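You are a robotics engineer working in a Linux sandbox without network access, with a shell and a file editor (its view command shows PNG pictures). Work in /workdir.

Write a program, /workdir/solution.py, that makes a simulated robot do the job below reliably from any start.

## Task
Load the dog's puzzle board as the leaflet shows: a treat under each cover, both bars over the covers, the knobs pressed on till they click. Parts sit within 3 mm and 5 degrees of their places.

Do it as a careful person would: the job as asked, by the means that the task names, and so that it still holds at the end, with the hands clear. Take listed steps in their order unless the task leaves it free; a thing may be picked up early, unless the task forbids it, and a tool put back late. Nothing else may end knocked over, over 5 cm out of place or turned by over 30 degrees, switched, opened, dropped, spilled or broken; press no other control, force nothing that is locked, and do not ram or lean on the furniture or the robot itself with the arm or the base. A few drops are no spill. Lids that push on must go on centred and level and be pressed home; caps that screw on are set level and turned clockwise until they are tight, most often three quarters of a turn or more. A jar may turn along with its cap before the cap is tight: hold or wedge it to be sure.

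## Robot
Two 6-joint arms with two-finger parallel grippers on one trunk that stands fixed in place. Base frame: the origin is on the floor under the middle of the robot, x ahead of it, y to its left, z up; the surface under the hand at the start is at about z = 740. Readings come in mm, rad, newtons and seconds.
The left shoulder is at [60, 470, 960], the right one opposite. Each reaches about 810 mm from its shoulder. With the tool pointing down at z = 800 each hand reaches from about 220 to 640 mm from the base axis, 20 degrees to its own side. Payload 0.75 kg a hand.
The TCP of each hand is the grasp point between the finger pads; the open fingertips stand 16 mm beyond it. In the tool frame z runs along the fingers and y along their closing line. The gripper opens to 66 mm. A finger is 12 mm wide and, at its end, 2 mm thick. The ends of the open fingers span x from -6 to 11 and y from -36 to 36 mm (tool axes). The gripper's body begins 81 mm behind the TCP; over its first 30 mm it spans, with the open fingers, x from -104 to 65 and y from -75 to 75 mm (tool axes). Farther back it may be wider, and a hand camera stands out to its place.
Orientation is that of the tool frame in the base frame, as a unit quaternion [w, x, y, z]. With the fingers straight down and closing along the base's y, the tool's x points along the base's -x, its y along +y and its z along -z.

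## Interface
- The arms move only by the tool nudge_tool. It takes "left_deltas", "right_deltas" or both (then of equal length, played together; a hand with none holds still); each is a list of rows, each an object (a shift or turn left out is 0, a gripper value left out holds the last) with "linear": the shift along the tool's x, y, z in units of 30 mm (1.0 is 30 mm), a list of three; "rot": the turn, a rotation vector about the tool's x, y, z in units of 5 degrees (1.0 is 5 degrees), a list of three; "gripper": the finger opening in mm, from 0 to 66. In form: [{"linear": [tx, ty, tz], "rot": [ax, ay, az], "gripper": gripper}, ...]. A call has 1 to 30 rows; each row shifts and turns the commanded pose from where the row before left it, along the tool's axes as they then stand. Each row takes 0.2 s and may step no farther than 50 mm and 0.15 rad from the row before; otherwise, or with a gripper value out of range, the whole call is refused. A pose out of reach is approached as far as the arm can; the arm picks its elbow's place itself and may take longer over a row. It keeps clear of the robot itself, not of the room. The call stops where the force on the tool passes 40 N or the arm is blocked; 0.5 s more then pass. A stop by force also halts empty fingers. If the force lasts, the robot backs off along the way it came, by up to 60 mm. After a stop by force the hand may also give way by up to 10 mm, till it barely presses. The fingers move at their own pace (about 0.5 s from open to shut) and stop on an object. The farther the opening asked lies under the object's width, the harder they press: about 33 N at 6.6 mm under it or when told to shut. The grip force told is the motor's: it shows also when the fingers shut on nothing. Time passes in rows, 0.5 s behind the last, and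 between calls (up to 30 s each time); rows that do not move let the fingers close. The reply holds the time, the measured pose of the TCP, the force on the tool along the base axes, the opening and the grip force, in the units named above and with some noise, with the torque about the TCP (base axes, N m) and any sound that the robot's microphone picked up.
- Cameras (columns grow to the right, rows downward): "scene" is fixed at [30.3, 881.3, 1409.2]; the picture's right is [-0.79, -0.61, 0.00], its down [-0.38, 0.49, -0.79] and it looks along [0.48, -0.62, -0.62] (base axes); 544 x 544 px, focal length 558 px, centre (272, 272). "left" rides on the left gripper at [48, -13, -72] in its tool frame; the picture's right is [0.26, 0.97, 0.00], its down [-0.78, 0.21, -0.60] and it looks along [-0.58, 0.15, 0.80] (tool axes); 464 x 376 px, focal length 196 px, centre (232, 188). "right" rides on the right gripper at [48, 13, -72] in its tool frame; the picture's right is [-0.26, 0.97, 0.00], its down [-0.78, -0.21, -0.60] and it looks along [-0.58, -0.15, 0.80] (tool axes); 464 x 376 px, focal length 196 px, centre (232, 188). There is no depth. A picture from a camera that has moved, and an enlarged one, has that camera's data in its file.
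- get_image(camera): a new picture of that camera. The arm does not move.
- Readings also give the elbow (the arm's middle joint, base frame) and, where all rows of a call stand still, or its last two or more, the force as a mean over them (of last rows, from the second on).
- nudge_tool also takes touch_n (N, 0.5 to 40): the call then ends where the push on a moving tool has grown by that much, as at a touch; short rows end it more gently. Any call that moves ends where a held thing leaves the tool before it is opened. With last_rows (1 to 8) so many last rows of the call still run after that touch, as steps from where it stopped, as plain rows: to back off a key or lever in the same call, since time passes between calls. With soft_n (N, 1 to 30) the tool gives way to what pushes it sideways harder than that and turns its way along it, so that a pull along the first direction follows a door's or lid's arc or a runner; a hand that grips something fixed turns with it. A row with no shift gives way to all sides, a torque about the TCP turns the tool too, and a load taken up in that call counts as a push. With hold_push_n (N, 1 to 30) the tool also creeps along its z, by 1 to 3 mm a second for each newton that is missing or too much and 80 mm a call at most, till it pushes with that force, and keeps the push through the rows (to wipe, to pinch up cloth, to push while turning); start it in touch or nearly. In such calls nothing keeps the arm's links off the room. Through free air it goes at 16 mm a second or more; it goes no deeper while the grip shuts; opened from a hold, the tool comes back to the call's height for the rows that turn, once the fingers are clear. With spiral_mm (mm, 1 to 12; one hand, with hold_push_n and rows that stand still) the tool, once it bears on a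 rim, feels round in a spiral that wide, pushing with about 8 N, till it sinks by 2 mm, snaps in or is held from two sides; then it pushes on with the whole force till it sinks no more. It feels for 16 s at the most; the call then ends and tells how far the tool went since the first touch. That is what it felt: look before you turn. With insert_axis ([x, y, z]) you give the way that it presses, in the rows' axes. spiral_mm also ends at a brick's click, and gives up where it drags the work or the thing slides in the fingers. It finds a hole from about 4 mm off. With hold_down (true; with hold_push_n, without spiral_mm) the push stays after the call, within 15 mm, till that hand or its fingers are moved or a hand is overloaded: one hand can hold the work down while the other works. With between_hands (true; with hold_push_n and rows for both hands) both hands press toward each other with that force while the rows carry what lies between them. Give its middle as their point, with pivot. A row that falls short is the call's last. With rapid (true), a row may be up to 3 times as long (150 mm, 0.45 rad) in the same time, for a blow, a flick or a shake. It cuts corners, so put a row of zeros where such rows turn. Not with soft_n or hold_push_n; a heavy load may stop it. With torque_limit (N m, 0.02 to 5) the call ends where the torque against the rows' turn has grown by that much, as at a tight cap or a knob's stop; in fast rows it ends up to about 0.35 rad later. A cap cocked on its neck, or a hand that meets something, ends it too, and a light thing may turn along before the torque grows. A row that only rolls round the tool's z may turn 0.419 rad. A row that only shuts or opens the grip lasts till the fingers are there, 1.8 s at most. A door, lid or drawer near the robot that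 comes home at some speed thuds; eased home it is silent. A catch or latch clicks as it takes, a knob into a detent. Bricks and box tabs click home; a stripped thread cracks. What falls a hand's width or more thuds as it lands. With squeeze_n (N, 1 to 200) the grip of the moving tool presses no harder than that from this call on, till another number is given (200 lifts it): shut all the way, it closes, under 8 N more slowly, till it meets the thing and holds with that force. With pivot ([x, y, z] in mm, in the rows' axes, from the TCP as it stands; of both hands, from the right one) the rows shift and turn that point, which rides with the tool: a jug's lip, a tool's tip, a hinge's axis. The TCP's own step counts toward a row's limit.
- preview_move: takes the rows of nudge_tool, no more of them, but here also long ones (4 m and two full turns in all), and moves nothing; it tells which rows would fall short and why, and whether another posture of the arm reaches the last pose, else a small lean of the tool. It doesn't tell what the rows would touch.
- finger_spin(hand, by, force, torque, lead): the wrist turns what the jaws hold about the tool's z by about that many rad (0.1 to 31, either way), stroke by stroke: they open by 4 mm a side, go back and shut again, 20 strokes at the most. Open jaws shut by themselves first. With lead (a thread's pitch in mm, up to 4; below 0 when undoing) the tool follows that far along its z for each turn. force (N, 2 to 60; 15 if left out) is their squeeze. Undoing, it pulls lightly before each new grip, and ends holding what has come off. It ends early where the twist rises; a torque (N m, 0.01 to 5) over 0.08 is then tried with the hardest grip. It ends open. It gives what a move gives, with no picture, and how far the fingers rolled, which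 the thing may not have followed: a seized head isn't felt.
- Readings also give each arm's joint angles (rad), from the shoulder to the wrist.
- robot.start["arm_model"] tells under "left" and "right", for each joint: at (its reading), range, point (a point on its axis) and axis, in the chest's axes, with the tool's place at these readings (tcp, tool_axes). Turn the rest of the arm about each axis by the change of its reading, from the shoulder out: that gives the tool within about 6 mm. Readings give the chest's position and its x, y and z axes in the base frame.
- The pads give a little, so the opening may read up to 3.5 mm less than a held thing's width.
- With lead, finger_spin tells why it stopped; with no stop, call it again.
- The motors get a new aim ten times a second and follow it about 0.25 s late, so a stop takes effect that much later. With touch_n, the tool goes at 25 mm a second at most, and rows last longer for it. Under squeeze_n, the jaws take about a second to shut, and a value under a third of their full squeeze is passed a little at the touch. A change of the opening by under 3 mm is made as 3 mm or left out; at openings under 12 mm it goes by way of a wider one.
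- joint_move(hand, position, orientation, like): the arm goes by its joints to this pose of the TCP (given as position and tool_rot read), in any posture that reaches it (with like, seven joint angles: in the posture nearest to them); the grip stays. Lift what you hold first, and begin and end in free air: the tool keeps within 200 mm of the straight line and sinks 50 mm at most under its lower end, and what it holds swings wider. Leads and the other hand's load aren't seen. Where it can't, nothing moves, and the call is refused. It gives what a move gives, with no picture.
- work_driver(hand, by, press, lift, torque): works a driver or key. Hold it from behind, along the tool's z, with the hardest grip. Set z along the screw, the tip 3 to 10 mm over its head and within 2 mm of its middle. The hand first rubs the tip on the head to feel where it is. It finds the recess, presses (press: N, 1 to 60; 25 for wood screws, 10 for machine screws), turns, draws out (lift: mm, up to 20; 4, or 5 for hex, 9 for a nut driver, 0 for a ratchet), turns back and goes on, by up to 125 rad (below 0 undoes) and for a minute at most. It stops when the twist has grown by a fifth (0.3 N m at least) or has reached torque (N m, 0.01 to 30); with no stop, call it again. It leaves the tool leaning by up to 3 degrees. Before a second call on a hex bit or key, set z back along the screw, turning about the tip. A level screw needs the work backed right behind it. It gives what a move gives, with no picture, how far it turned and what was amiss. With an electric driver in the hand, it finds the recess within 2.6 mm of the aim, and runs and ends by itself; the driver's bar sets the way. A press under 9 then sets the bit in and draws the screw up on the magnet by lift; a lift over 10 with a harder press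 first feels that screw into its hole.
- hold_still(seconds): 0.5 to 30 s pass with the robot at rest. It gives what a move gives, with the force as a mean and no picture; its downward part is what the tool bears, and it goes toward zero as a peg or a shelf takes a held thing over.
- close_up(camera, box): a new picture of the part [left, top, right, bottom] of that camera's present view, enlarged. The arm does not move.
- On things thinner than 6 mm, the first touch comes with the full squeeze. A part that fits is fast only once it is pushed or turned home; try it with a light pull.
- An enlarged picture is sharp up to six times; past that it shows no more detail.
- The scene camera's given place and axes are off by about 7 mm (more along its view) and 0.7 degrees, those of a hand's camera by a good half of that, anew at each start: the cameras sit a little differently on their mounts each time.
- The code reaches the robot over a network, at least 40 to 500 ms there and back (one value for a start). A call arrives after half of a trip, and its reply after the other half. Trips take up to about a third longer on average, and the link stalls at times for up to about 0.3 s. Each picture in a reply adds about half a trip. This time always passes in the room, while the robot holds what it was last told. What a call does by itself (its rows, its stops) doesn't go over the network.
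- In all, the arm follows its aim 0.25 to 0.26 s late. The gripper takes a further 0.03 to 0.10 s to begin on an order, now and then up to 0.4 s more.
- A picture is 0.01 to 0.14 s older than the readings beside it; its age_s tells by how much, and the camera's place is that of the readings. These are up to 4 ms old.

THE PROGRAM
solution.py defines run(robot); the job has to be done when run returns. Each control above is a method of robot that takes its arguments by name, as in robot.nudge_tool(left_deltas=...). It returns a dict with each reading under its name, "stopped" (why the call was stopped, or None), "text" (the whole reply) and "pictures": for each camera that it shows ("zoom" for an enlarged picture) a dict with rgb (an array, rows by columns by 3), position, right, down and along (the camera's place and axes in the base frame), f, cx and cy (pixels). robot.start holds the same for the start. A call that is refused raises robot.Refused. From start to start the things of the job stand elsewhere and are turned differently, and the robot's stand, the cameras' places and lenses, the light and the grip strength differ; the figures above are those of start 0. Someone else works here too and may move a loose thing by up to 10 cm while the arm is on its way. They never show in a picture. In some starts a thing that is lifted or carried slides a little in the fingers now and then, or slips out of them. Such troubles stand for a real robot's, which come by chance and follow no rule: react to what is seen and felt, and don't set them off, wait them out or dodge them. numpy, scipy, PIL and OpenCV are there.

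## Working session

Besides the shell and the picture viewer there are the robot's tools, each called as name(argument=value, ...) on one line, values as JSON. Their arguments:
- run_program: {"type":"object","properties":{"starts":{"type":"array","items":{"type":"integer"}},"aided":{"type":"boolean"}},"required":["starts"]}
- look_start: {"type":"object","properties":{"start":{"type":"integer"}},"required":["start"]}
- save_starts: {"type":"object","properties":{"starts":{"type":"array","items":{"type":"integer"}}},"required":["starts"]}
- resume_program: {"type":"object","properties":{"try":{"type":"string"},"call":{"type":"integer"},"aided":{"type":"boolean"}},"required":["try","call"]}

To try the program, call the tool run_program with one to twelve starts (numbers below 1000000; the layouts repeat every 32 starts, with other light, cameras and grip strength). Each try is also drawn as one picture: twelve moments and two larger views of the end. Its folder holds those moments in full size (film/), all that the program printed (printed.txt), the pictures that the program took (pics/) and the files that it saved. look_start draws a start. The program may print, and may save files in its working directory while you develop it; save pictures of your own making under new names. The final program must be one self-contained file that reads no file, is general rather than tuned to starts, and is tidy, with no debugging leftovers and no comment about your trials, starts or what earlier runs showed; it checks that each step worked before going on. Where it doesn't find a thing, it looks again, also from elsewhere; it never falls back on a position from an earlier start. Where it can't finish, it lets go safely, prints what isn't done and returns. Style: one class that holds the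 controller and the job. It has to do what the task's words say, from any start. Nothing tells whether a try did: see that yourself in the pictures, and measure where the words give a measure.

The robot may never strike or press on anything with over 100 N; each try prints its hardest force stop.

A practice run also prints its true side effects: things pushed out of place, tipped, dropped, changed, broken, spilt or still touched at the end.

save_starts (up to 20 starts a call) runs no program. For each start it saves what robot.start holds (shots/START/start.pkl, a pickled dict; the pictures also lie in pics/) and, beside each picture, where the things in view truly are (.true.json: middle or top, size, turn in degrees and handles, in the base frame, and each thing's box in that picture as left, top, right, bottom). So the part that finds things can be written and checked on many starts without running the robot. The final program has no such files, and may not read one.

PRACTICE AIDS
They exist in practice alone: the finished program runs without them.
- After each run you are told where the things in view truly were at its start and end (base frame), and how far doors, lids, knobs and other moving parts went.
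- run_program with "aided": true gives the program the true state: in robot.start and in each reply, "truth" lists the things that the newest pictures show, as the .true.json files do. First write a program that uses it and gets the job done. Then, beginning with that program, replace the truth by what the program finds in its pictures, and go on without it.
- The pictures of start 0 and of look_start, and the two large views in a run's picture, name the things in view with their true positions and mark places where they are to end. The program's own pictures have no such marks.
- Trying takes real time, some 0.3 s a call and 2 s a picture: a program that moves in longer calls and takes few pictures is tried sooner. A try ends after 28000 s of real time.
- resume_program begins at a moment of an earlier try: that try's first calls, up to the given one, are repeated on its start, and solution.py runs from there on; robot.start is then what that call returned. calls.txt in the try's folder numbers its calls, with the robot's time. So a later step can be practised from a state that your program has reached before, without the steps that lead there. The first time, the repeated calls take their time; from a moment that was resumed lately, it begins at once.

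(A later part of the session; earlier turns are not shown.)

```bash
cd /workdir && cat src/b_arms.py src/c_sight.py
```

```text
# Joint friction: how far the command must lead a joint that moves, to either side of its rest
FRICTION = np.array([.003, .022, .0085, .0035, .005, .0045])
TRAVEL_HEIGHT = 96.
FARTHEST_VIEW = 580.  # keeps the hand short of the leaflet
STEEPEST = 30  # degrees of lean with which a part is still fitted
COARSE, FINE = (14, 10, 7, 5, 3, 2, 1.5), (5, 3, 2, 1.5, 1.5)
UNCALIBRATED, ON_TABLE = standing(30, 15, 4, 30), standing(8, .7, .25, 3)
LEVEL, ASKEW = standing(30, 1.5, 1, 30), standing(30, 15, 15, 30)


class PuzzleLoader:
    """The controller and the job. A step that fails raises RuntimeError and is tried anew."""

    def __init__(self, robot):
        self.robot = robot
        self.table = 740.
        self.arms = []
        for hand, sign in (('left', -1), ('right', 1)):
            model = robot.start['arm_model'][hand]
            shoulder = shift(*np.round(np.add(model['point'][1], robot.start['chest position'])))
            self.arms.append(Record(
                hand=hand, signs=np.array([sign, 1, 1, sign, 1, sign]), shoulder=shoulder, base=shoulder,
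                offsets=np.zeros(6), mount=np.eye(4), cast=np.zeros(2, np.float32), lenses=[],
                aim=None, way=np.zeros(6), bias=np.zeros(6), parked=False, held=None, hold=None))
        self.shoulders = np.array([flat(arm.shoulder)[0] for arm in self.arms])
        self.read(robot.start)
        self.board = Record(name='board', kind=board_kind(), pose=None, seat=None, lost=False)
        kinds = [('treat', TREAT)] * 6 + list(COVERS.items()) + [('bar', BAR)] * 2 + [('knob', KNOB)] * 2
        self.parts = [Record(name=name, kind=kind, pose=None, last=None, seat=None, done=False,
                             clicked=False, grasps=0, misses=0, looks=0) for name, kind in kinds]
        self.pressed = None
        self.bare = np.zeros(CELLS.shape[:2], np.uint8)
        self.dice = np.random.default_rng(0)

    # Moving the arms

    def read(self, reply):
        self.reply = reply
        for arm in self.arms:
            q = np.array(reply[arm.hand + '_joint angles'])[[0, 1, 3, 4, 5, 6]] * arm.signs
            miss = reply[arm.hand + '_position'] - (arm.shoulder @ forward(q))[:3, 3]
            slopes = jacobian(q)[:3]
            arm.q = q + slopes.T @ np.linalg.solve(slopes @ slopes.T + 4e4 * np.eye(3), miss)
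            arm.gap = reply[arm.hand + '_finger_gap']
            arm.force = np.array(reply[arm.hand + '_wrist_force'])

    def call(self, control, **arguments):
        try:
            self.read(getattr(self.robot, control)(**arguments))
        except self.robot.Refused as refusal:
            raise RuntimeError(f'{control} was refused: {refusal}') from None
        if self.pressed and 'snap' in self.reply['text']:
            self.pressed.clicked = True
        return self.reply

    @staticmethod
    def tool(arm, q=None):
        """Where the tool truly is at these joint readings."""
        return arm.base @ forward((arm.q if q is None else q) + arm.offsets)

    @staticmethod
    def joints(arm, pose):
        """The joint readings at which the tool truly has this pose."""
        return inverse(inv(arm.base) @ pose) - arm.offsets

    @staticmethod
    def lead(arm, q):
        """How far the command has to be ahead of the joints, against friction and weight."""
        pose = forward(q)
        load = norm(pose[:2, 3] - HAND * pose[:2, 2]) / 500
        return (arm.way * FRICTION + [0, -.026, -.005, 0, 0, 0] + arm.bias) * [1, load, 1, 1, 1, 1]

    def anchor(self, arm):
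        """Gives the arm an absolute command where it stands, so that relative rows can follow."""
        arm.way = np.zeros(6)
        aim = arm.q + self.lead(arm, arm.q)
        pose = arm.shoulder @ forward(aim)
        x, y, z, w = Rotation.from_matrix(pose[:3, :3]).as_quat()
        self.call('joint_move', hand=arm.hand, position=pose[:3, 3].tolist(), orientation=[w, x, y, z],
                  like=np.insert(aim * arm.signs, 2, 0).tolist())
        arm.aim = aim

    def nudge(self, arm, rows, **options):
        """Plays these rows. A stop leaves the command unknown, so the arm is then anchored."""
        stop = self.call('nudge_tool', **{arm.hand + '_deltas': rows}, **options)['stopped']
        slipped = stop and arm.held and 'left the tool' in stop
        if slipped:
            self.forget(self.release(arm))
        if stop or 'hold_push_n' in options:
            self.anchor(arm)
        if slipped:
            raise RuntimeError(f'a part has slipped out of the {arm.hand} hand')
        return stop

    def send(self, arm, aims):
        """Plays these joint commands as rows."""
        rows = []
        for aim in aims:
            whole = to_twist(inv(forward(arm.aim)) @ forward(aim))
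            count = 1 + int(max(norm(whole[:3]) / 42, norm(whole[3:]) / .13))
            poses = forward(np.linspace(arm.aim, aim, count + 1))
            for step in map(to_twist, inv(poses[:-1]) @ poses[1:]):
                rows.append({'linear': (step[:3] / 30).tolist(), 'rot': (step[3:] / DEGREE / 5).tolist()})
            arm.aim = aim
        arm.parked = False
        for first in range(0, len(rows), 30):
            if stop := self.nudge(arm, rows[first:first + 30]):
                raise RuntimeError(f'the {arm.hand} arm was stopped: {stop}')

    def push(self, arm, force, slant=0., **options):
        """Bears down with this force, slanted towards the shoulder against the joints' friction."""
        tool = self.tool(arm)
        way = slant * unit((arm.shoulder - tool)[:3, 3] * [1, 1, 0]) - UP
        self.nudge(arm, [{}] * 12, hold_push_n=force, insert_axis=(unit(way) @ tool[:3, :3]).tolist(), **options)

    def glide(self, arm, goals, pace=25.):
        """Moves through these poses by at most pace a row, keeping to the heights between them."""
        if not within_range(self.joints(arm, goals[-1]), -.1):
            raise RuntimeError(f'the {arm.hand} arm cannot reach there')
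        aims, q = [], arm.q
        for goal in goals:
            start, end = self.tool(arm, q), self.joints(arm, goal)
            count = 1 + int(max(norm(goal[:3, 3] - start[:3, 3]) / pace, abs(end - q).max() / .11))
            poses = self.tool(arm, np.linspace(q, end, count + 1)[1:])
            line = np.linspace(start[:3, 3], goal[:3, 3], count + 1)[1:]
            axes = slice(0, 3) if apart(start, goal) < 60 and abs(end - q)[3:].max() < .5 else slice(2, 3)
            poses[:, axes, 3] = line[:, axes]
            for step in self.joints(arm, poses):
                arm.way = np.where(abs(step - q) > 4e-4, np.sign(step - q), arm.way)
                q = step
                aims.append(q + self.lead(arm, q))
            aims.append(aims[-1])
        self.send(arm, aims)

    def trim(self, arm, goal, point, pace=4.):
        """Makes a small move of a point of the tool, by as few of the stickier joints as will do."""
        slopes, now = jacobian(arm.q + arm.offsets, point), self.tool(arm)
        error = np.r_[carry(goal, point) - carry(now, point), to_twist(goal @ inv(now))[3:]]
        slack = np.array([.15, .15, 1.2, .7 * DEGREE, .7 * DEGREE, .2 * DEGREE])
        for free in ([3, 4, 5], [0, 3, 4, 5], [1, 3, 4, 5], [0, 1, 3, 4, 5], [0, 2, 3, 4, 5], range(6)):
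            move = np.zeros(6)
            move[free] = np.linalg.lstsq(slopes[:, free] / slack[:, None], error / slack, rcond=None)[0]
            if (abs(slopes @ move - error) < slack).all():
                break
        way = np.where(abs(move) > 8e-4, np.sign(move), arm.way)
        before = self.lead(arm, arm.q)
        arm.way = way
        start = arm.aim + .85 * (self.lead(arm, arm.q) - before)
        count = 1 + int(norm(error[:3]) / pace)
        self.send(arm, [start + move * min(k / count, 1) for k in range(1, count + 2)])

    def settle(self, arm, goal, point=PAD, within=.7):
        """Trims until the point is that near its goal sideways, and the tool is set right."""
        for _ in range(7):
            now = self.tool(arm)
            miss, twist = carry(goal, point) - carry(now, point), to_twist(goal @ inv(now))[3:] / DEGREE
            if (norm(miss[:2]) < within and abs(miss[2]) < 2.5
                    and norm(twist[:2]) < 1.3 and abs(twist[2]) < .7 * within):
                return
            self.trim(arm, raised(goal, -miss[2] * (abs(miss[2]) < 2.5)), point)

    def descend(self, arm, goal, point, guided=0.):
        """Lowers a point of the tool to its goal; gives up where it is held up.

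        Over the last guided mm, the part is left to find its own way sideways.
        """
        lag = 0.
        while lag < (5 if arm.force[2] > 6 else 13):
            now = self.tool(arm)
            height = (carry(now, point) - carry(goal, point))[2]
            if height < 1.25:
                return True
            step = height / np.ceil(height / 11)
            self.trim(arm, raised(goal, height - step) if height > guided else raised(now, -step), point)
            lag += step - (carry(now, point) - carry(self.tool(arm), point))[2]
        return False

    def relax(self, arm):
        """Takes all push out of the command, so that the tool stays put when it lets go."""
        arm.way = np.zeros(6)
        self.send(arm, [arm.q + self.lead(arm, arm.q)])

    def rise(self, arm, height):
        self.glide(arm, [raised(self.tool(arm), height)], 8)

    def underside(self, arm, pose):
        """The lowest height of the gripper and what it holds, with the tool at this pose."""
        points = gripper_points(arm.gap)
        if arm.held:
            points = np.vstack([points, carry(arm.hold, arm.held.kind.solids[0].points)])
        return carry(pose, points)[:, 2].min()

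    def aloft(self, arm, pose):
        return raised(pose, max(0., self.table + TRAVEL_HEIGHT - self.underside(arm, pose)))

    def travel(self, arm, goal):
        """Goes up, over everything on the table and down, with the other arm out of the way."""
        for other in self.arms:
            if other is not arm:
                self.park(other)
        now = self.tool(arm)
        self.glide(arm, [self.aloft(arm, now), self.aloft(arm, goal), goal])
        if norm((goal - self.tool(arm))[:3, 3]) > 18:
            self.anchor(arm)
            raise RuntimeError(f'the {arm.hand} arm fell short')
        arm.bias += .3 * (self.joints(arm, goal) - arm.q).clip(-.012, .012)

    def park(self, arm):
        if not arm.parked:
            outward = -.25 * arm.signs[0]
            goal = arm.shoulder @ turn(2, outward) @ shift(290, 0, 100) @ pointing(0, 0)
            self.glide(arm, [self.aloft(arm, self.tool(arm)), goal], 35)
            arm.parked = True

    def grip(self, arm, gap, squeeze=200):
        self.nudge(arm, [{'gripper': gap}], squeeze_n=squeeze)

    def release(self, arm):
        """Books the held part as lying where the arm has it now."""
        part, arm.held = arm.held, None
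        part.pose = self.tool(arm) @ arm.hold
        return part

    # Seeing

    def look(self, arm):
        """Takes a picture with the hand's camera, whose place also tells the joints more finely."""
        picture = self.robot.get_image(camera=arm.hand)['pictures'][arm.hand]
        camera = shift(*picture['position'])
        camera[:3, :3] = Rotation.from_matrix(
            np.array([picture['right'], picture['down'], picture['along']]).T).as_matrix()
        arm.lenses.append(to_twist(inv(arm.shoulder @ forward(arm.q)) @ camera))
        arm.lens = from_twist(np.median(arm.lenses, 0))
        arm.q = inverse(inv(arm.shoulder) @ camera @ inv(arm.lens))
        view = Record(arm=arm, q=arm.q, gap=arm.gap, lens=arm.lens, focal=picture['f'],
                      centre=np.array([picture['cx'], picture['cy']]) - .5,
                      rgb=cv2.GaussianBlur(np.float32(picture['rgb']), (0, 0), .7))
        self.orient(view)
        return view

    def orient(self, view):
        """Works out where the camera stood and which pixels the fingers leave open."""
        tool = self.tool(view.arm, view.q)
        view.pose = tool @ view.arm.mount @ view.lens
        hidden = np.zeros(view.rgb.shape[:2], np.uint8)
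        for side in (-1, 1):
            sections = [carry(tool, finger_section(section, view.gap, side)) for section in FINGER]
            for pair in zip(sections, sections[1:]):
                spots = np.int32(np.clip(pixels(view, np.vstack(pair)), -9999, 9999))
                cv2.fillConvexPoly(hidden, cv2.convexHull(spots), 1)
        margin = 2 * int(view.focal / (90 if view.arm.offsets.any() else 16)) + 1
        view.open = np.pad(1 - cv2.dilate(hidden, np.ones((margin, margin)))[3:-3, 3:-3], 3)

    def from_above(self, view, height):
        """The picture laid out on the map, for that height, and the cells that it shows."""
        places = np.dstack([CELLS, np.full(CELLS.shape[:2], self.table + height)])
        spots = pixels(view, places)
        steep = unit(view.pose[:3, 3] - places)[..., 2] > .42
        return sampled(view, spots), shown(view, spots) & steep & (CELLS[..., 0] > PLATFORM_FRONT)

    def balance(self, arm, views):
        """Takes the camera's colour cast from the commonest tint before the robot, the table's."""
        middle = (abs(CELLS - [470, 0]) < [230, 520]).all(-1)
        tints = np.vstack([chroma(rgb[known & middle]) for rgb, known in
                           (self.from_above(view, 0) for view in views)])
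        tint = np.median(tints, 0)
        for reach in (.3, .15, .08, .05, .05):
            tint = np.median(tints[norm(tints - tint, axis=1) < reach], 0)
        arm.cast = np.float32(tint - TINTS['table'])

    def note_bare(self, view):
        rgb, known = self.from_above(view, 0)
        self.bare |= known & (likeness(rgb, view.arm.cast, 'table') > .5)

    def things(self, without=None):
        """The things whose place is known, brought up to date with the board and the hands."""
        for part in self.parts:
            if part.seat is not None:
                part.pose = self.board.pose @ part.seat
        for arm in self.arms:
            if arm.held:
                arm.held.pose = self.tool(arm) @ arm.hold
        return [thing for thing in [self.board] + self.parts
                if thing is not without and thing.pose is not None]

    def screens(self, thing):
        """The other things that may stand between a camera and this one."""
        others = self.things(thing)
        if thing is self.board:
            return [other for other in others if other.seat is None or other.kind.width > 20]
        return others[1:] if thing.kind is TREAT else others

    def spot(self, view, kind, level=0., prior=LEVEL):
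        """Every fit of this kind of thing that the view bears out, standing level above the table."""
        rgb, known = self.from_above(view, level + kind.face)
        signal = np.float32(known * (2 * likeness(rgb, view.arm.cast, kind.colour) - 1))
        long = kind.symmetry == 1
        yaws = np.arange(0, np.pi, 5 * DEGREE) if long else np.arange(0, 2 * np.pi / kind.symmetry, .35)
        if not hasattr(kind, 'stencils'):
            kind.stencils = [stencil(kind, yaw) for yaw in yaws]
        scores = np.array([cv2.filter2D(signal, -1, pattern, borderType=cv2.BORDER_CONSTANT)
                           for pattern in kind.stencils])
        fits = []
        for _ in range(10):
            k, i, j = np.unravel_index(scores.argmax(), scores.shape)
            if scores[k, i, j] < .8:
                break
            place = shift(*CELLS[i, j], self.table + level)
            tries = [yaws[k], yaws[k] + np.pi] if long else yaws
            spans = COARSE[2 * (kind is TREAT):]
            screens = [thing for thing in self.things() if thing.seat is not None and thing.kind is BAR]
            fits.append(max((track([view], kind, place @ turn(2, yaw), prior, spans, screens) for yaw in tries),
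                            key=lambda fit: fit.score))
            taken = np.zeros(known.shape, np.uint8)
            paint(taken, carry(place @ turn(2, yaws[k]), ring(kind.outline, 16, 0) * (1 + .4 * long)), 1)
            scores[:, taken > 0] = 0
        return [fit for fit in fits if fit.score > .7 and fit.share > .5 - .25 * bool(screens)]

    def sight(self, views, kind):
        """Fits of this kind of part as it stands on the table, each from a single view."""
        return [fit for view in views for fit in self.spot(view, kind, kind.floor)]

    def hunt(self, views, kind):
        """Fits of this kind of part at any height and tilt, scored by how well all views bear them out."""
        fits, screens = [], self.things()
        for level, prior in ((kind.floor, LEVEL), (BOARD_TOP, LEVEL), (12, ASKEW), (36, ASKEW), (60, ASKEW)):
            for fit in (fit for view in views for fit in self.spot(view, kind, level, prior)):
                if self.plausible(kind, fit.pose):
                    checks = [track([view], kind, fit.pose, standing(3, 3, 1, 2), FINE, screens)
                              for view in near(views, fit.pose, 470)]
                    scores = [check.score - norm((check.pose - fit.pose)[:3, 3]) / 60
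                              for check in checks if check.visible > .4]
                    if len(scores) > (level != kind.floor):
                        fit.score = np.mean(scores) - .07 * (prior is ASKEW)
                        fits.append(fit)
        return [fit for fit in fits if fit.score > .62]

    def take_stock(self, views, finder):
        """Gives a pose to each missing part that the finder makes out in these views."""
        for kind in {id(part.kind): part.kind for part in self.parts if part.pose is None}.values():
            for fit in sorted(finder(views, kind), key=lambda fit: -fit.score - .2 * min(fit.share, 1)):
                part = next((part for part in self.parts if part.kind is kind and part.pose is None), None)
                if part and self.plausible(kind, fit.pose):
                    part.seat = next((seat for seat in self.fittings(kind) if norm(
                        to_twist(inv(self.board.pose @ seat) @ fit.pose) / ([5] * 3 + [.2] * 3)) < 1.4), None)
                    part.pose = self.right_way_round(views, fit.pose) if kind is BAR else fit.pose

    def plausible(self, kind, pose):
        """Whether a new find is within reach, and not just a piece of something that is known."""
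        middle = carry(pose, [0, 0, kind.face / 2])
        for other in self.things():
            inside = carry(inv(other.pose), middle)
            beyond = (other.kind.outline[:, :2] @ inside[:2] - other.kind.outline[:, 2]).max()
            if beyond < 7 and -7 < inside[2] < min(other.kind.face + 3, RECESS_FLOOR - 3):
                return False
        corners = carry(pose, ring(kind.outline, 0, 0))[:, :2] @ [1, 1j]
        return abs(np.subtract.outer(corners, self.shoulders)).min() < 735

    @staticmethod
    def right_way_round(views, pose):
        """A bar's pose with its uneven middle holes where the views show them; None if they don't."""
        ways, scores = turn(2, np.array([0, np.pi])), np.zeros(2)
        for view in views:
            fit = track([view], BAR_ENDS, pose, standing(5, 1.5, .5, 3), COARSE[2:])
            if fit.visible > .9 and fit.score > .75:
                scores += [track([view], BAR_MIDDLE, fit.pose @ way, standing(*[.01] * 4), (2.5,)).score
                           for way in ways]
        return pose @ ways[scores.argmax()] if np.ptp(scores) > .35 else None

    def forget(self, thing):
        if thing is self.board:
            thing.lost = True
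        else:
            thing.last, thing.pose, thing.seat, thing.looks = thing.pose[:3, 3], None, None, 0

    def refit(self, views, thing, prior, least=.7, looks=None):
        """Measures a thing anew, near where it should be; tells whether it is there."""
        screens = self.screens(thing)
        fit = track(views, looks or thing.kind, thing.pose, prior, FINE, screens)
        if fit.score < .88:
            fit = max(fit, track(views, looks or thing.kind, thing.pose, prior, COARSE, screens),
                      key=lambda fit: fit.score)
        if fit.score > least:
            thing.pose = fit.pose
        return fit.score > least

    def refit_board(self, view):
        self.board.pose = levelled(self.board.pose, self.table)
        self.board.lost = not self.refit([view], self.board, ON_TABLE, .55)
        if self.board.lost:
            raise RuntimeError('the board is not where it was')

    def viewpoint(self, arm, target, swing, elevation, distance, roll):
        """The tool pose from which the camera sees the target, above the fingers in its picture."""
        bearing = swing + np.arctan2(*(target - arm.shoulder[:3, 3])[1::-1])
        lens = arm.lens[:3, 3]
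        ray = unit(np.array([-.27, -lens[1] / 150, 1.]))
        pose = pointing(bearing, np.pi / 2 - elevation - np.arcsin(-ray[0])) @ turn(2, roll)
        return shift(*target) @ pose @ shift(*-(lens + distance * ray))

    def look_from(self, arm, pose):
        self.travel(arm, pose)
        if not arm.held and arm.gap < 60:
            self.grip(arm, 66)
        return self.look(arm)

    def circle(self, target, height, rolls):
        """Yields views of the target from different sides, as steep as an arm can take them."""
        arm = next((arm for arm in self.arms if arm.held), None) or min(
            self.arms, key=lambda arm: norm(target - arm.shoulder[:3, 3]) + 90 * arm.parked)
        for roll in sorted(rolls, reverse=bool(arm.q[5] > 0)):
            roll += self.dice.uniform(-.2, .2)
            for elevation in np.arange(80, 20, -5) * DEGREE:
                pose = self.aloft(arm, self.viewpoint(arm, target, 0, elevation, height / np.sin(elevation), roll))
                if within_range(self.joints(arm, pose), .12) and pose[0, 3] < FARTHEST_VIEW:
                    yield self.look_from(arm, pose)
                    break

    def sweep(self, arm, twist=0.):
        """Pictures of all the table that lies within this arm's reach."""
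        views = []
        for radius, lean, bearings in ((400, -5, (-.25, .4, 1.)), (520, 25, (.85, .35, -.1))):
            for bearing in bearings:
                swing = turn(2, arm.signs[0] * (bearing + twist / 2))
                pose = arm.shoulder @ swing @ shift(radius, 0, 20) @ pointing(twist, lean * DEGREE)
                views.append(self.look_from(arm, pose))
        return views

    def search(self, part):
        """Looks for a missing part where it was last, and at every third try all over the table."""
        part.looks += 1
        if part.last is not None and part.looks % 3:
            target = np.r_[part.last[:2] + self.dice.uniform(-40, 40, 2) * (part.looks > 1), self.table + 20]
            views = list(self.circle(target, 310 if part.kind is BAR else 240, (-1.1, 0, 1.1)))
        else:
            views = [view for arm in self.arms for view in self.sweep(arm, self.dice.uniform(-.5, .5))]
        for other in self.things(self.board):
            if other.seat is None:
                fits = [track([view], other.kind, other.pose, standing(8, 2, 1, 10), spans, self.screens(other))
                        for view in near(views, other.pose, 330) for spans in (FINE, COARSE)]
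                if max((fit.score for fit in fits if fit.visible > .7), default=1) < .55:
                    self.forget(other)
        for view in views:
            self.note_bare(view)
            self.notice_treats(view)
        self.take_stock(views, self.hunt)

    def notice_treats(self, view):
        """Books the treats that the view shows in wells taken for empty; tells whether there were any."""
        held = [arm.held for arm in self.arms if arm.held]
        loose = [part for part in self.parts if part.kind is TREAT and part.seat is None
                 and not any(part is other for other in held)]
        fits = [(seat, track([view], TREAT.seated, self.board.pose @ seat, standing(4, 2, 1, 20), COARSE[2:], held))
                for seat in self.vacancies(TREAT) if near([view], self.board.pose @ seat, 280)]
        filled = [seat for seat, fit in fits if fit.score > .8 and fit.share > .72]
        for seat, part in zip(filled, sorted(loose, key=lambda part: part.pose is not None)):
            part.seat, part.pose = seat, self.board.pose @ seat
        return bool(filled and loose)

    def find_board(self, views, prior=LEVEL):
        fits = [fit for view in views for fit in self.spot(view, self.board.kind, prior=prior)]
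        if fits:
            self.board.pose = max(fits, key=lambda fit: fit.score + .05 * fit.share).pose
        return bool(fits)

    def regain_board(self):
        """Looks for the board where it should be, and failing that all over the table."""
        for view in self.circle(self.board.pose[:3, 3], 320, [self.dice.uniform(-1, 1)]):
            self.note_bare(view)
            if self.refit([view], self.board, standing(10, 1.5, .5, 5), .75) or self.find_board([view]):
                self.board.lost = False
                return
        self.board.lost = not self.find_board([view for arm in self.arms for view in self.sweep(arm)])

    def study_board(self, arm, count=8):
        """Views the board from the most varied postures, and fits it in each view."""
        target = carry(self.board.pose, [0, 0, BOARD_TOP])
        poses = np.array([self.viewpoint(arm, target, swing, elevation * DEGREE, distance, roll)
                          for swing in (-.9, -.45, 0, .45, .9) for elevation in (42, 55, 70, 85)
                          for distance in (230, 280) for roll in (-1.1, -.5, 0, .5, 1.1)])
        postures = self.joints(arm, poses)
        usable = (within_range(postures, .15) & (poses[:, 2, 3] > self.table + 125)
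                  & (poses[:, 0, 3] < FARTHEST_VIEW))
        poses, postures = poses[usable], postures[usable] * [2, 1.5, 1, 1.5, 1.5, .7]
        chosen = [norm(postures - postures.mean(0), axis=1).argmin()]
        while len(chosen) < count:
            chosen.append(norm(postures[:, None] - postures[chosen], axis=2).min(1).argmax())
        sightings = []
        for k in chosen[:1] + sorted(chosen[1:], key=lambda k: postures[k, 5]):
            view = self.look_from(arm, poses[k])
            guesses = [fit.pose for fit in self.spot(view, self.board.kind, prior=UNCALIBRATED)]
            fits = [track([view], self.board.kind, guess, standing(30, 30, 5, 5), (20,) + COARSE)
                    for guess in guesses + [self.board.pose]]
            fit = max(fits, key=lambda fit: fit.score)
            if fit.score > .8 and fit.share > .6:
                doubt = inv(fit.info) + np.diag([.3] * 3 + [.001] * 3) ** 2
                sightings.append(Record(view=view, camera=inv(fit.pose) @ view.pose,
                                        weight=inv(np.linalg.cholesky(doubt))))
        return sightings

    def calibrate(self, sightings):
        """Fits joint offsets and camera mounts so that all sightings show one level board."""
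        rough = levelled(self.board.pose, self.table)
        doubt = np.r_[50, 50, 4, .2, np.tile(np.r_[[.02, .008, .008, .04, .04, .04], [3.5] * 3, [.005] * 5], 2)]

        def misses(values):
            self.board.pose = rough @ shift(*values[:3]) @ turn(2, values[3])
            for arm, own in zip(self.arms, values[4:].reshape(2, -1)):
                arm.offsets, arm.mount = own[:6], from_twist(own[6:12])
                arm.base = arm.shoulder @ turn(0, own[12]) @ turn(1, own[13])
            return np.array([s.weight @ to_twist(s.camera @ inv(
                self.tool(s.view.arm, s.view.q) @ s.view.arm.mount @ s.view.lens) @ self.board.pose)
                for s in sightings])

        best = least_squares(lambda x: np.r_[misses(x * doubt).ravel(), x], np.zeros(len(doubt)),
                             loss='soft_l1', f_scale=3).x
        agree = norm(misses(best * doubt), axis=1) < 8
        self.table = self.board.pose[2, 3]
        return all(sum(ok for ok, s in zip(agree, sightings) if s.view.arm is arm) >= 6 for arm in self.arms)

    def survey(self):
        """Calibrates the arms on the board and finds the parts."""
        views, twist = [], self.dice.uniform(-.3, .3) * bool(self.arms[0].lenses)
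        for arm in self.arms:
            self.anchor(arm)
        for arm in self.arms:
            own = self.sweep(arm, twist)
            self.balance(arm, own)
            views += own
        if not self.find_board(views, UNCALIBRATED):
            raise RuntimeError('the board is not to be seen')
        sightings = [sighting for arm in self.arms[::-1] for sighting in self.study_board(arm)]
        if not (sightings and self.calibrate(sightings)):
            raise RuntimeError('the views of the board do not agree')
        views += [sighting.view for sighting in sightings]
        for view in views:
            self.orient(view)
            self.note_bare(view)
        self.take_stock(views, self.sight)
        for thing in self.things():
            paint(self.bare, carry(thing.pose, ring(thing.kind.outline, 14, 0)), 1)
        return True
```

```bash
cd /workdir && cat src/d_plan.py
```

```text
    # Planning

    def relief(self, without=None):
        """How high the known things stand on each cell of the map, with a margin."""
        heights = np.float32(CELLS[..., 0] < PLATFORM_FRONT + 6) * np.float32(PLATFORM_TOP - self.table)
        things = [thing for thing in self.things(without) if not any(thing is arm.held for arm in self.arms)]
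        bodies = [carry(thing.pose, body.points) for thing in things for body in thing.kind.solids]
        if without is not self.board:
            paint(heights, bodies.pop(0), BOARD_TOP + 3)
            for kind in COVERS.values():
                recess = self.board.pose @ kind.seats[0]
                paint(heights, carry(recess, ring(kind.outline, 0, 0)), RECESS_FLOOR + 2)
        for points in sorted(bodies, key=lambda points: points[:, 2].max()):
            paint(heights, points, points[:, 2].max() - self.table + 4)
        return cv2.dilate(heights, np.ones((3, 3)))

    def room(self, without=None):
        """How far each cell is from the nearest one that is not known to be free table."""
        free = self.bare.copy()
        if without:
            paint(free, carry(without.pose, ring(without.kind.outline, 20, 0)), 1)
        free = cv2.morphologyEx(free, cv2.MORPH_CLOSE, np.ones((4, 4)))
        free[self.relief(without) > 0] = 0
        return CELL * cv2.distanceTransform(np.pad(free, 1), cv2.DIST_L2, 5)[1:-1, 1:-1]

    def clear(self, heights, points):
        return (points[:, 2] - self.table > heights[cell_of(points)]).all()

    def strain(self, arm, poses):
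        """How awkward it is to come down to each of these tool poses; infinite out of reach."""
        q = self.joints(arm, poses)
        reached = within_range(q) & within_range(self.joints(arm, raised(poses, 80)), -.07)
        cost = (((1.15 - q[..., 2]).clip(0) / .4) ** 2 + ((.7 - q[..., 4]).clip(0) / .3) ** 2
                + ((q[..., 1] - 1.1).clip(0) / .05) ** 2 + (q[..., 3] / 1.2) ** 2 + (q[..., 5] / 2.4) ** 4)
        return np.where(reached, cost, np.inf)

    @staticmethod
    def fingertips_at(height, yaw, lean):
        """The tool pose whose pads are over the origin and whose lowest tip is at that height."""
        return (shift(0, 0, height + 6.5 * np.cos(lean) + 5.5 * abs(np.sin(lean)))
                @ pointing(yaw, lean) @ shift(*-PAD))

    def vacancies(self, kind):
        taken = [part.seat for part in self.parts if part.kind is kind and part.seat is not None]
        return [seat for seat in kind.seats if all(apart(seat, other) > 20 for other in taken)]

    def fittings(self, kind):
        """Every pose on the board in which this kind of part is still wanted."""
        return np.array([seat @ turn(2, 2 * np.pi * k / kind.symmetry)
                         for seat in self.vacancies(kind) for k in range(kind.symmetry)])

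    def stopovers(self, part):
        """Free places on the table, and how awkward it is to take the part to a seat from each."""
        kind = part.kind
        places = shift(*self.dice.uniform([220, -480], [680, 700], (5000, 2)).T, self.table)
        places = places @ turn(2, self.dice.uniform(-np.pi, np.pi, len(places)))
        edge = dotted(ring(kind.outline, 0, 0), 15)[0]
        room = self.room(part)[cell_of(edge @ places[:, :3, :3].swapaxes(1, 2) + places[:, None, :3, 3])].min(1)
        usable = np.flatnonzero(room > 20)[:500]
        places, costs = places[usable], np.full(len(usable), np.inf)
        grasps = self.fingertips_at(kind.tips, *self.approaches(kind, STEEPEST - 5))
        seats = self.board.pose @ self.fittings(kind)
        for arm in self.arms:
            reach = norm((places - arm.shoulder)[:, :2, 3], axis=1)
            for grasp in grasps[::1 + len(grasps) // 60]:
                if self.choose_place(arm, part, inv(grasp), seats, 0) is not None:
                    costs = np.minimum(costs, self.strain(arm, places @ grasp) + ((reach - 420) / 50) ** 2)
        return places, costs + (45 / room[usable]) ** 2

    @staticmethod
    def approaches(kind, steepest):
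        yaws, leans = np.meshgrid(np.arange(kind.sides) * 2 * np.pi / kind.sides,
                                  np.arange(-20, steepest + 1, 5) * DEGREE)
        return yaws.ravel(), leans.ravel()

    def choose_grasp(self, part, places, extra, steepest):
        """The easiest way to grip the part so that it can be set down at one of these places."""
        kind = part.kind
        yaws, leans = self.approaches(kind, steepest)
        grasps = self.fingertips_at(kind.tips, yaws, leans)
        costs = np.full((len(self.arms), len(grasps), len(places)), np.inf)
        for arm, own in zip(self.arms, costs):
            first = self.strain(arm, part.pose @ grasps) + (leans / .3) ** 2
            first += self.dice.random(len(first)) * part.grasps
            able = np.isfinite(first)
            own[able] = first[able, None] + 2 * self.strain(arm, places @ grasps[able, None]) + extra
        heights = self.relief(part)
        gaps = [(gap, gripper_points(gap)) for gap in (kind.width + 22, kind.width + 10)]
        body = gripper_body(kind)
        for _ in range(400):
            side, k, place = np.unravel_index(costs.argmin(), costs.shape)
            if np.isinf(costs[side, k, place]):
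                break
            gap = next((gap for gap, points in gaps
                        if self.clear(heights, carry(part.pose @ grasps[k], points))), None)
            if gap is None:
                costs[:, k] = np.inf
            elif self.clear(heights, carry(raised(places[place], kind.release) @ grasps[k], body)):
                return Record(arm=self.arms[side], grasp=grasps[k], gap=gap, cost=costs[side, k, place])
            else:
                costs[:, k, place] = np.inf
        return None

    def choose_place(self, arm, part, hold, places, extra):
        """The index of the easiest of these places for a part held like that, or None."""
        goals = raised(places, part.kind.release) @ inv(hold)
        costs = 2 * self.strain(arm, goals) + extra
        if np.isinf(costs).all():
            return None
        heights, body = self.relief(part), gripper_body(part.kind)
        return next((k for k in np.argsort(costs)[:np.isfinite(costs).sum()]
                     if self.clear(heights, carry(goals[k], body))), None)

    def remoteness(self, thing, middles, facings, room):
        """How far the board's seats lie beyond easy reach, or how hard it is to get at a bar's middle."""
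        if thing is self.board:
            seats = np.multiply.outer(np.array(WELLS + POSTS) @ [1, 1j], facings) + middles
            return norm((abs(np.subtract.outer(seats, self.shoulders)) - 590).clip(0), axis=(0, -1)) / 2
        rays = (middles - self.shoulders[:, None]) / facings
        leaning = 140 * (rays.real / abs(rays)) ** 2  # the fingers can only lean along the bar
        beside = room[cell_of(middles + np.outer([25j, -25j], facings))].min(0)
        return (abs(rays) - leaning - 470).clip(0).min(0) + 2 * (40 - beside).clip(0)

    def choose_path(self, thing, start, way, tips):
        """An arm and its easiest poses for leading the shut fingertips along a straight way, or None."""
        heights, points, leans = self.relief(thing), gripper_points(0), np.arange(0, 51, 2.5) * DEGREE
        spots = start + np.outer(np.linspace(0, 1, 2 + int(norm(way) / 40)), way)
        for arm in sorted(self.arms, key=lambda arm: norm(start - arm.shoulder[:3, 3])):
            yaws = np.arctan2(*(spots - arm.shoulder[:3, 3]).T[1::-1])
            tools = shift(*spots.T)[:, None] @ self.fingertips_at(tips, yaws[:, None], leans)
            efforts = self.strain(arm, tools) + (leans / .3) ** 2
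            tools = tools[np.arange(len(spots)), efforts.argmin(1)]
            if np.isfinite(efforts.min(1)).all() and all(self.clear(heights, carry(tool, points)) for tool in tools):
                return Record(arm=arm, path=inv(thing.pose) @ tools)
        return None

    def choose_drag(self, thing):
        """The pull by one of its holes that, with another to follow, leaves the thing nearest."""
        kind, room = thing.kind, self.room(thing)
        lying = np.atleast_1d(*flat(thing.pose))
        now = self.remoteness(thing, *lying, room)
        first = slides(kind, *lying, room, self.shoulders)
        costs = self.remoteness(thing, first.middle, first.facing, room) + abs(first.way) / 40
        tried = self.dice.permutation(np.argsort(costs)[:600])[:120]
        second = slides(kind, first.middle[tried], first.facing[tried], room, self.shoulders)
        np.minimum.at(costs, tried[second.origin], self.remoteness(thing, second.middle, second.facing, room) + 10
                      + (abs(first.way[tried[second.origin]]) + abs(second.way)) / 40)
        for k in np.argsort(costs)[:min((costs < now - 18).sum(), 200)]:
            hole, way, end = (np.array([z[k].real, z[k].imag, 0]) for z in (first.hole, first.way, first.middle))
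            pull = self.choose_path(thing, carry(thing.pose, hole), way + kind.pull.slack * unit(way), kind.pull.tips)
            if pull:
                pull.end = shift(*end + self.table * UP) @ turn(2, np.angle(first.facing[k]))
                pull.outward = unit(way) @ unit((thing.pose - pull.arm.shoulder)[:3, 3] * [1, 1, 0])
                return pull
        return None
```

```bash
cd /workdir && cat src/e_job.py
```

```text
    # Handling

    def approach(self, arm, thing, grasp, gap, above):
        """Comes down to a thing in two stages, measuring it at each, and ends at the grasp."""
        prior = (standing(10, 4, 5, 10) if self.perched(thing)
                 else standing(10, 2.5 if thing.kind is TREAT else 1.3, 1, 10))
        self.travel(arm, raised(thing.pose @ grasp, above + 45))
        self.grip(arm, gap)
        for low in (False, True):
            if low:
                self.glide(arm, [raised(thing.pose @ grasp, above)], 12)
            view, before = self.look(arm), thing.pose
            self.note_bare(view)
            if thing is self.board:
                self.refit_board(view)
            elif not self.refit([view], thing, prior):
                self.forget(thing)
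                raise RuntimeError(f'the {thing.name} is not where it was')
            if apart(before, thing.pose) > 12:
                raise RuntimeError(f'the {thing.name} has moved')
        goal = thing.pose @ grasp
        self.settle(arm, raised(goal, above - 3), within=3)
        self.descend(arm, goal, PAD)
        if (self.tool(arm) - goal)[2, 3] > 5:
            self.rise(arm, 40)
            raise RuntimeError(f'the fingers were held up at the {thing.name}')

    def perched(self, thing):
        return thing.pose[2, 3] > self.table + 12 or tilt(thing.pose) > 5 * DEGREE

    @staticmethod
    def holds(arm, kind):
        return kind.width - 5 < arm.gap < kind.width + 3

    def drag(self, thing):
        """Draws a thing nearer with the shut fingertips in a hole; tells whether there was a way."""
        pull = self.choose_drag(thing)
        if pull is None:
            return False
        arm = pull.arm
        self.approach(arm, thing, pull.path[0], 0, thing.kind.face - thing.kind.pull.tips + 14)
        sinking = thing.kind.pull.give * (1 + pull.outward)  # under load, the soft arm sinks as it pushes away
        path, thing.pose = raised(thing.pose @ pull.path, sinking - 5), pull.end
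        self.forget(thing)
        self.glide(arm, path, 5)
        self.relax(arm)
        self.rise(arm, 70)
        return True

    def fetch(self, parts):
        """Picks up the handiest of these parts, for its seat or else for a nearer place."""
        plans = [(self.choose_grasp(part, self.board.pose @ self.fittings(part.kind), 0, STEEPEST), part)
                 for part in parts]
        if not any(plan for plan, _ in plans):
            plans = [(self.choose_grasp(part, *self.stopovers(part), 55), part) for part in parts]
        plans = [(plan, part) for plan, part in plans if plan]
        if not plans:
            for part in parts:
                if part.kind is BAR and self.drag(part):
                    return
            self.forget(parts[0])
            raise RuntimeError(f'there is no way to grip the {parts[0].name}')
        plan, part = min(plans, key=lambda pair: pair[0].cost)
        part.grasps, part.misses = part.grasps + 1, 0
        arm, kind = plan.arm, part.kind
        self.approach(arm, part, plan.grasp, plan.gap, kind.height - kind.tips + 10)
        self.settle(arm, part.pose @ plan.grasp, within=1.5 if kind is TREAT else 3)
        self.grip(arm, 0, kind.squeeze)
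        if not self.holds(arm, kind):
            self.grip(arm, plan.gap)
            self.forget(part)
            raise RuntimeError(f'the {part.name} was not gripped')
        pads = plan.grasp @ shift(*PAD)
        off = to_twist(inv(self.tool(arm) @ shift(*PAD)) @ part.pose @ pads)
        arm.held = part
        arm.hold = shift(*PAD) @ from_twist(off * [1, 0, 1, 0, 1, 0]) @ inv(pads)
        self.rise(arm, 50)
        self.gauge(arm, self.look(arm), trusted=True)

    def gauge(self, arm, view, trusted=False):
        """Measures how the part lies in the fingers.

        Over the board a glossy part's sides mirror the wood, so only a clear slide counts there.
        Too little of a treat shows to tell a slide.
        """
        kind, screens, tool = arm.held.kind, self.screens(arm.held), self.tool(arm)
        pads = inv(arm.hold) @ shift(*PAD)
        firm = track([view], kind, tool @ arm.hold, belief(kind.firmness, (1, 1.5, 4), pads), FINE, screens)
        slid = track([view], kind, tool @ arm.hold, belief((8, .5, 8), (1, 20, 5), pads), COARSE, screens)
        if kind is not TREAT and slid.score > max(.7, firm.score + (.2 if slid.score > .93 else .35)):
            arm.hold = inv(tool) @ slid.pose
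        elif (trusted or kind is BAR) and firm.score > .7:
            arm.hold = inv(tool) @ firm.pose

    def deliver(self, arm):
        """Fits what the arm holds, or sets it down where it can be gripped better."""
        part = arm.held
        if part.clicked:
            return self.let_go(arm)
        part.seat = None
        seats = self.fittings(part.kind)
        k = self.choose_place(arm, part, arm.hold, self.board.pose @ seats, 0)
        if k is None or part.misses > 2 or tilt(arm.hold) < np.pi - (STEEPEST + 6) * DEGREE:
            return self.set_down(arm)
        part.misses += 1
        self.fit(arm, seats[k])

    def set_down(self, arm):
        part = arm.held
        places, costs = self.stopovers(part)
        k = self.choose_place(arm, part, arm.hold, places, costs)
        if k is None:
            raise RuntimeError(f'there is no place for the {part.name}')
        goal = places[k] @ inv(arm.hold)
        self.travel(arm, raised(goal, 15))
        self.descend(arm, raised(goal, -2), arm.hold[:3, 3])
        self.let_go(arm)
        self.forget(part)

    def let_go(self, arm):
        self.relax(arm)
        kind = self.release(arm).kind
        self.grip(arm, kind.width + kind.spare)
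        self.rise(arm, 55)

    def fit(self, arm, seat):
        """Lines the part up over its seat by sight, lowers it, feels it in and lets go."""
        part, kind = arm.held, arm.held.kind

        def over(height):
            return raised(self.board.pose @ seat, height) @ inv(arm.hold)

        def height():
            return (self.tool(arm) @ arm.hold - self.board.pose @ seat)[2, 3]

        self.travel(arm, over(kind.entry + 40))
        view = self.look(arm)
        self.gauge(arm, view)
        self.refit_board(view)
        if kind is TREAT and self.notice_treats(view):
            return
        self.glide(arm, [over(kind.entry + 15)], 10)
        view = self.look(arm)
        self.gauge(arm, view)
        self.refit([view], self.board, ON_TABLE, .6)
        point = arm.hold[:3, 3]
        self.descend(arm, over(kind.entry + 4), point)
        self.settle(arm, over(max(height(), kind.entry + 4)), point, .6 if kind is BAR else 1.1)
        part.seat, self.pressed = seat, part if kind is KNOB else None
        self.descend(arm, over(kind.release), point, 0 if kind is TREAT else kind.entry)
        if kind is KNOB or (kind is not TREAT and height() > 2.5):
            self.push(arm, 18 if kind is KNOB else 8, spiral_mm=4)
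        if height() > kind.release + 6.5 and not part.clicked:
            self.rise(arm, kind.entry + 20)
            raise RuntimeError(f'the {part.name} did not go in')
        if kind is TREAT:
            self.settle(arm, over(min(height(), kind.release + 2)), point, 1.1)
        self.let_go(arm)

    def hover(self, kind, pose, gap):
        """Brings the fingertips just over the top of a part on the board; gives the arm, its goal and their point."""
        yaws, leans = self.approaches(kind, STEEPEST)
        tips = np.c_[PAD[0] + 5.5 * (leans / .2).clip(-1, 1), 0 * leans, FINGER[0][0] + 0 * leans]
        touches = raised(pose, kind.height) @ pointing(yaws, leans) @ shift(*-tips.T)
        costs = np.array([self.strain(arm, self.board.pose @ touches) + (leans / .15) ** 2 for arm in self.arms])
        side, k = np.unravel_index(costs.argmin(), costs.shape)
        arm = self.arms[side]
        self.travel(arm, raised(self.board.pose @ touches[k], 35))
        self.grip(arm, gap)
        self.refit_board(self.look(arm))
        goal = self.board.pose @ touches[k]
        self.descend(arm, raised(goal, 7), tips[k])
        self.settle(arm, raised(goal, 7), tips[k], 1.1)
        return arm, goal, tips[k]

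    def press(self, knob):
        """Presses a knob home with the shut fingertips."""
        self.pressed = knob
        arm, goal, tip = self.hover(KNOB, knob.seat, 0)
        self.descend(arm, raised(goal, 2), tip)
        self.push(arm, 30, .4)
        self.rise(arm, 40)

    def centre(self, treat, off):
        """Slides a treat to the middle of its well, with the fingertips resting on it and the wrist alone."""
        lying = treat.seat @ from_twist(off)
        way = (treat.seat - lying)[:3, 3] * [1, 1, 0]
        arm, goal, tip = self.hover(TREAT, lying, 6)
        self.trim(arm, raised(goal, -4), tip)
        start, end = self.tool(arm), carry(self.tool(arm), tip) + self.board.pose[:3, :3] @ way
        for _ in range(6):
            now = self.tool(arm)
            error = np.r_[(end - carry(now, tip))[:2], -off[5] - to_twist(now @ inv(start))[5]]
            if norm(error / [.6, .6, DEGREE]) < 1:
                break
            move = np.linalg.solve(jacobian(arm.q + arm.offsets, tip)[[0, 1, 5], 3:], .7 * error)
            self.trim(arm, self.tool(arm, arm.q + np.r_[0, 0, 0, move]), tip)
        self.rise(arm, 30)

    def book_covers(self):
        self.board.kind = board_kind([part.kind for part in self.parts if part.seat is not None])

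    def inspect(self, part):
        """Counts the part as done if views from two sides show it sitting in its seat."""
        kind, seat, views = part.kind, part.seat, []
        self.book_covers()
        for view in self.circle(carry(self.board.pose @ seat, 10 * UP), 230 if kind is BAR else 150, (-.8, .8)):
            before = self.board.pose
            self.refit_board(view)
            for earlier in views:
                earlier.pose = self.board.pose @ inv(before) @ earlier.pose
            views.append(view)
        part.seat, part.pose = None, self.board.pose @ seat
        self.book_covers()
        prior = standing(5, .7, .5, 15) if kind is TREAT else standing(5, 4, 6, 8)
        seen = views and self.refit(views, part, prior, looks=kind.seated)
        off = to_twist(inv(self.board.pose @ seat) @ part.pose)
        faults = np.array([norm(off[:2]), off[2], norm(off[3:5]) / DEGREE, abs(off[5]) / DEGREE])
        right = part.clicked or (seen and (faults < kind.limits).all())
        if not (right or (seen and kind is TREAT)):
            if not seen:
                self.forget(part)
            raise RuntimeError(f'the {part.name} does not sit right')
        part.seat, part.misses = seat, part.misses + 1
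        self.book_covers()
        if kind is KNOB and not part.clicked:
            self.press(part)
        elif not right and part.misses < 8:
            self.centre(part, off)
        else:
            part.done = True
            if not right:
                print(f'A treat lies {faults[0]:.1f} mm and {faults[3]:.0f} degrees off in its well.')

    # The job

    def draw_board(self):
        """Draws the board nearer by a pull; tells when it is as near as it gets."""
        if self.board.lost:
            return self.regain_board()
        return not self.drag(self.board)

    def advance(self, stage):
        """Does the next thing for the parts of this stage; tells when they are all done."""
        for arm in self.arms:
            if arm.held and not self.holds(arm, arm.held.kind):
                self.forget(self.release(arm))
        due = [part for part in stage if not part.done]
        if not due:
            return True
        found = [part for part in due if part.pose is not None]
        if self.board.lost:
            return self.regain_board()
        for arm in self.arms:
            if arm.held:
                return self.deliver(arm)
        for part in due:
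            if part.seat is not None:
                return self.inspect(part)
        for part in due + self.parts:
            if part.pose is None and (part.looks < 2 or not found):
                return self.search(part)
        return self.fetch([part for part in found if self.perched(part)] or found)

    def retire(self):
        """Puts down whatever is held and takes both hands out of the way."""
        for arm in self.arms:
            if arm.held and arm.held.clicked:
                self.let_go(arm)
            elif arm.held:
                arm.held.seat = None
                self.set_down(arm)
        for arm in self.arms:
            self.park(arm)
        return True

    @staticmethod
    def persist(turns, step, *arguments):
        """Repeats a step until it tells that its work is done; a setback only costs a turn."""
        for _ in range(turns):
            try:
                if step(*arguments):
                    return True
            except RuntimeError as setback:
                print(f'Setback: {setback}.')
        return False

    def work(self):
        if self.persist(3, self.survey):
            self.persist(14, self.draw_board)
            for stage in (self.parts[:6], self.parts[6:12], self.parts[12:14], self.parts[14:]):
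                if not self.persist(6 * len(stage) + 25, self.advance, stage):
                    break
        self.persist(5, self.retire)
        left = [part.name for part in self.parts if not part.done]
        print(f'Not fitted: {", ".join(left)}.' if left else 'The puzzle board is loaded.')
```

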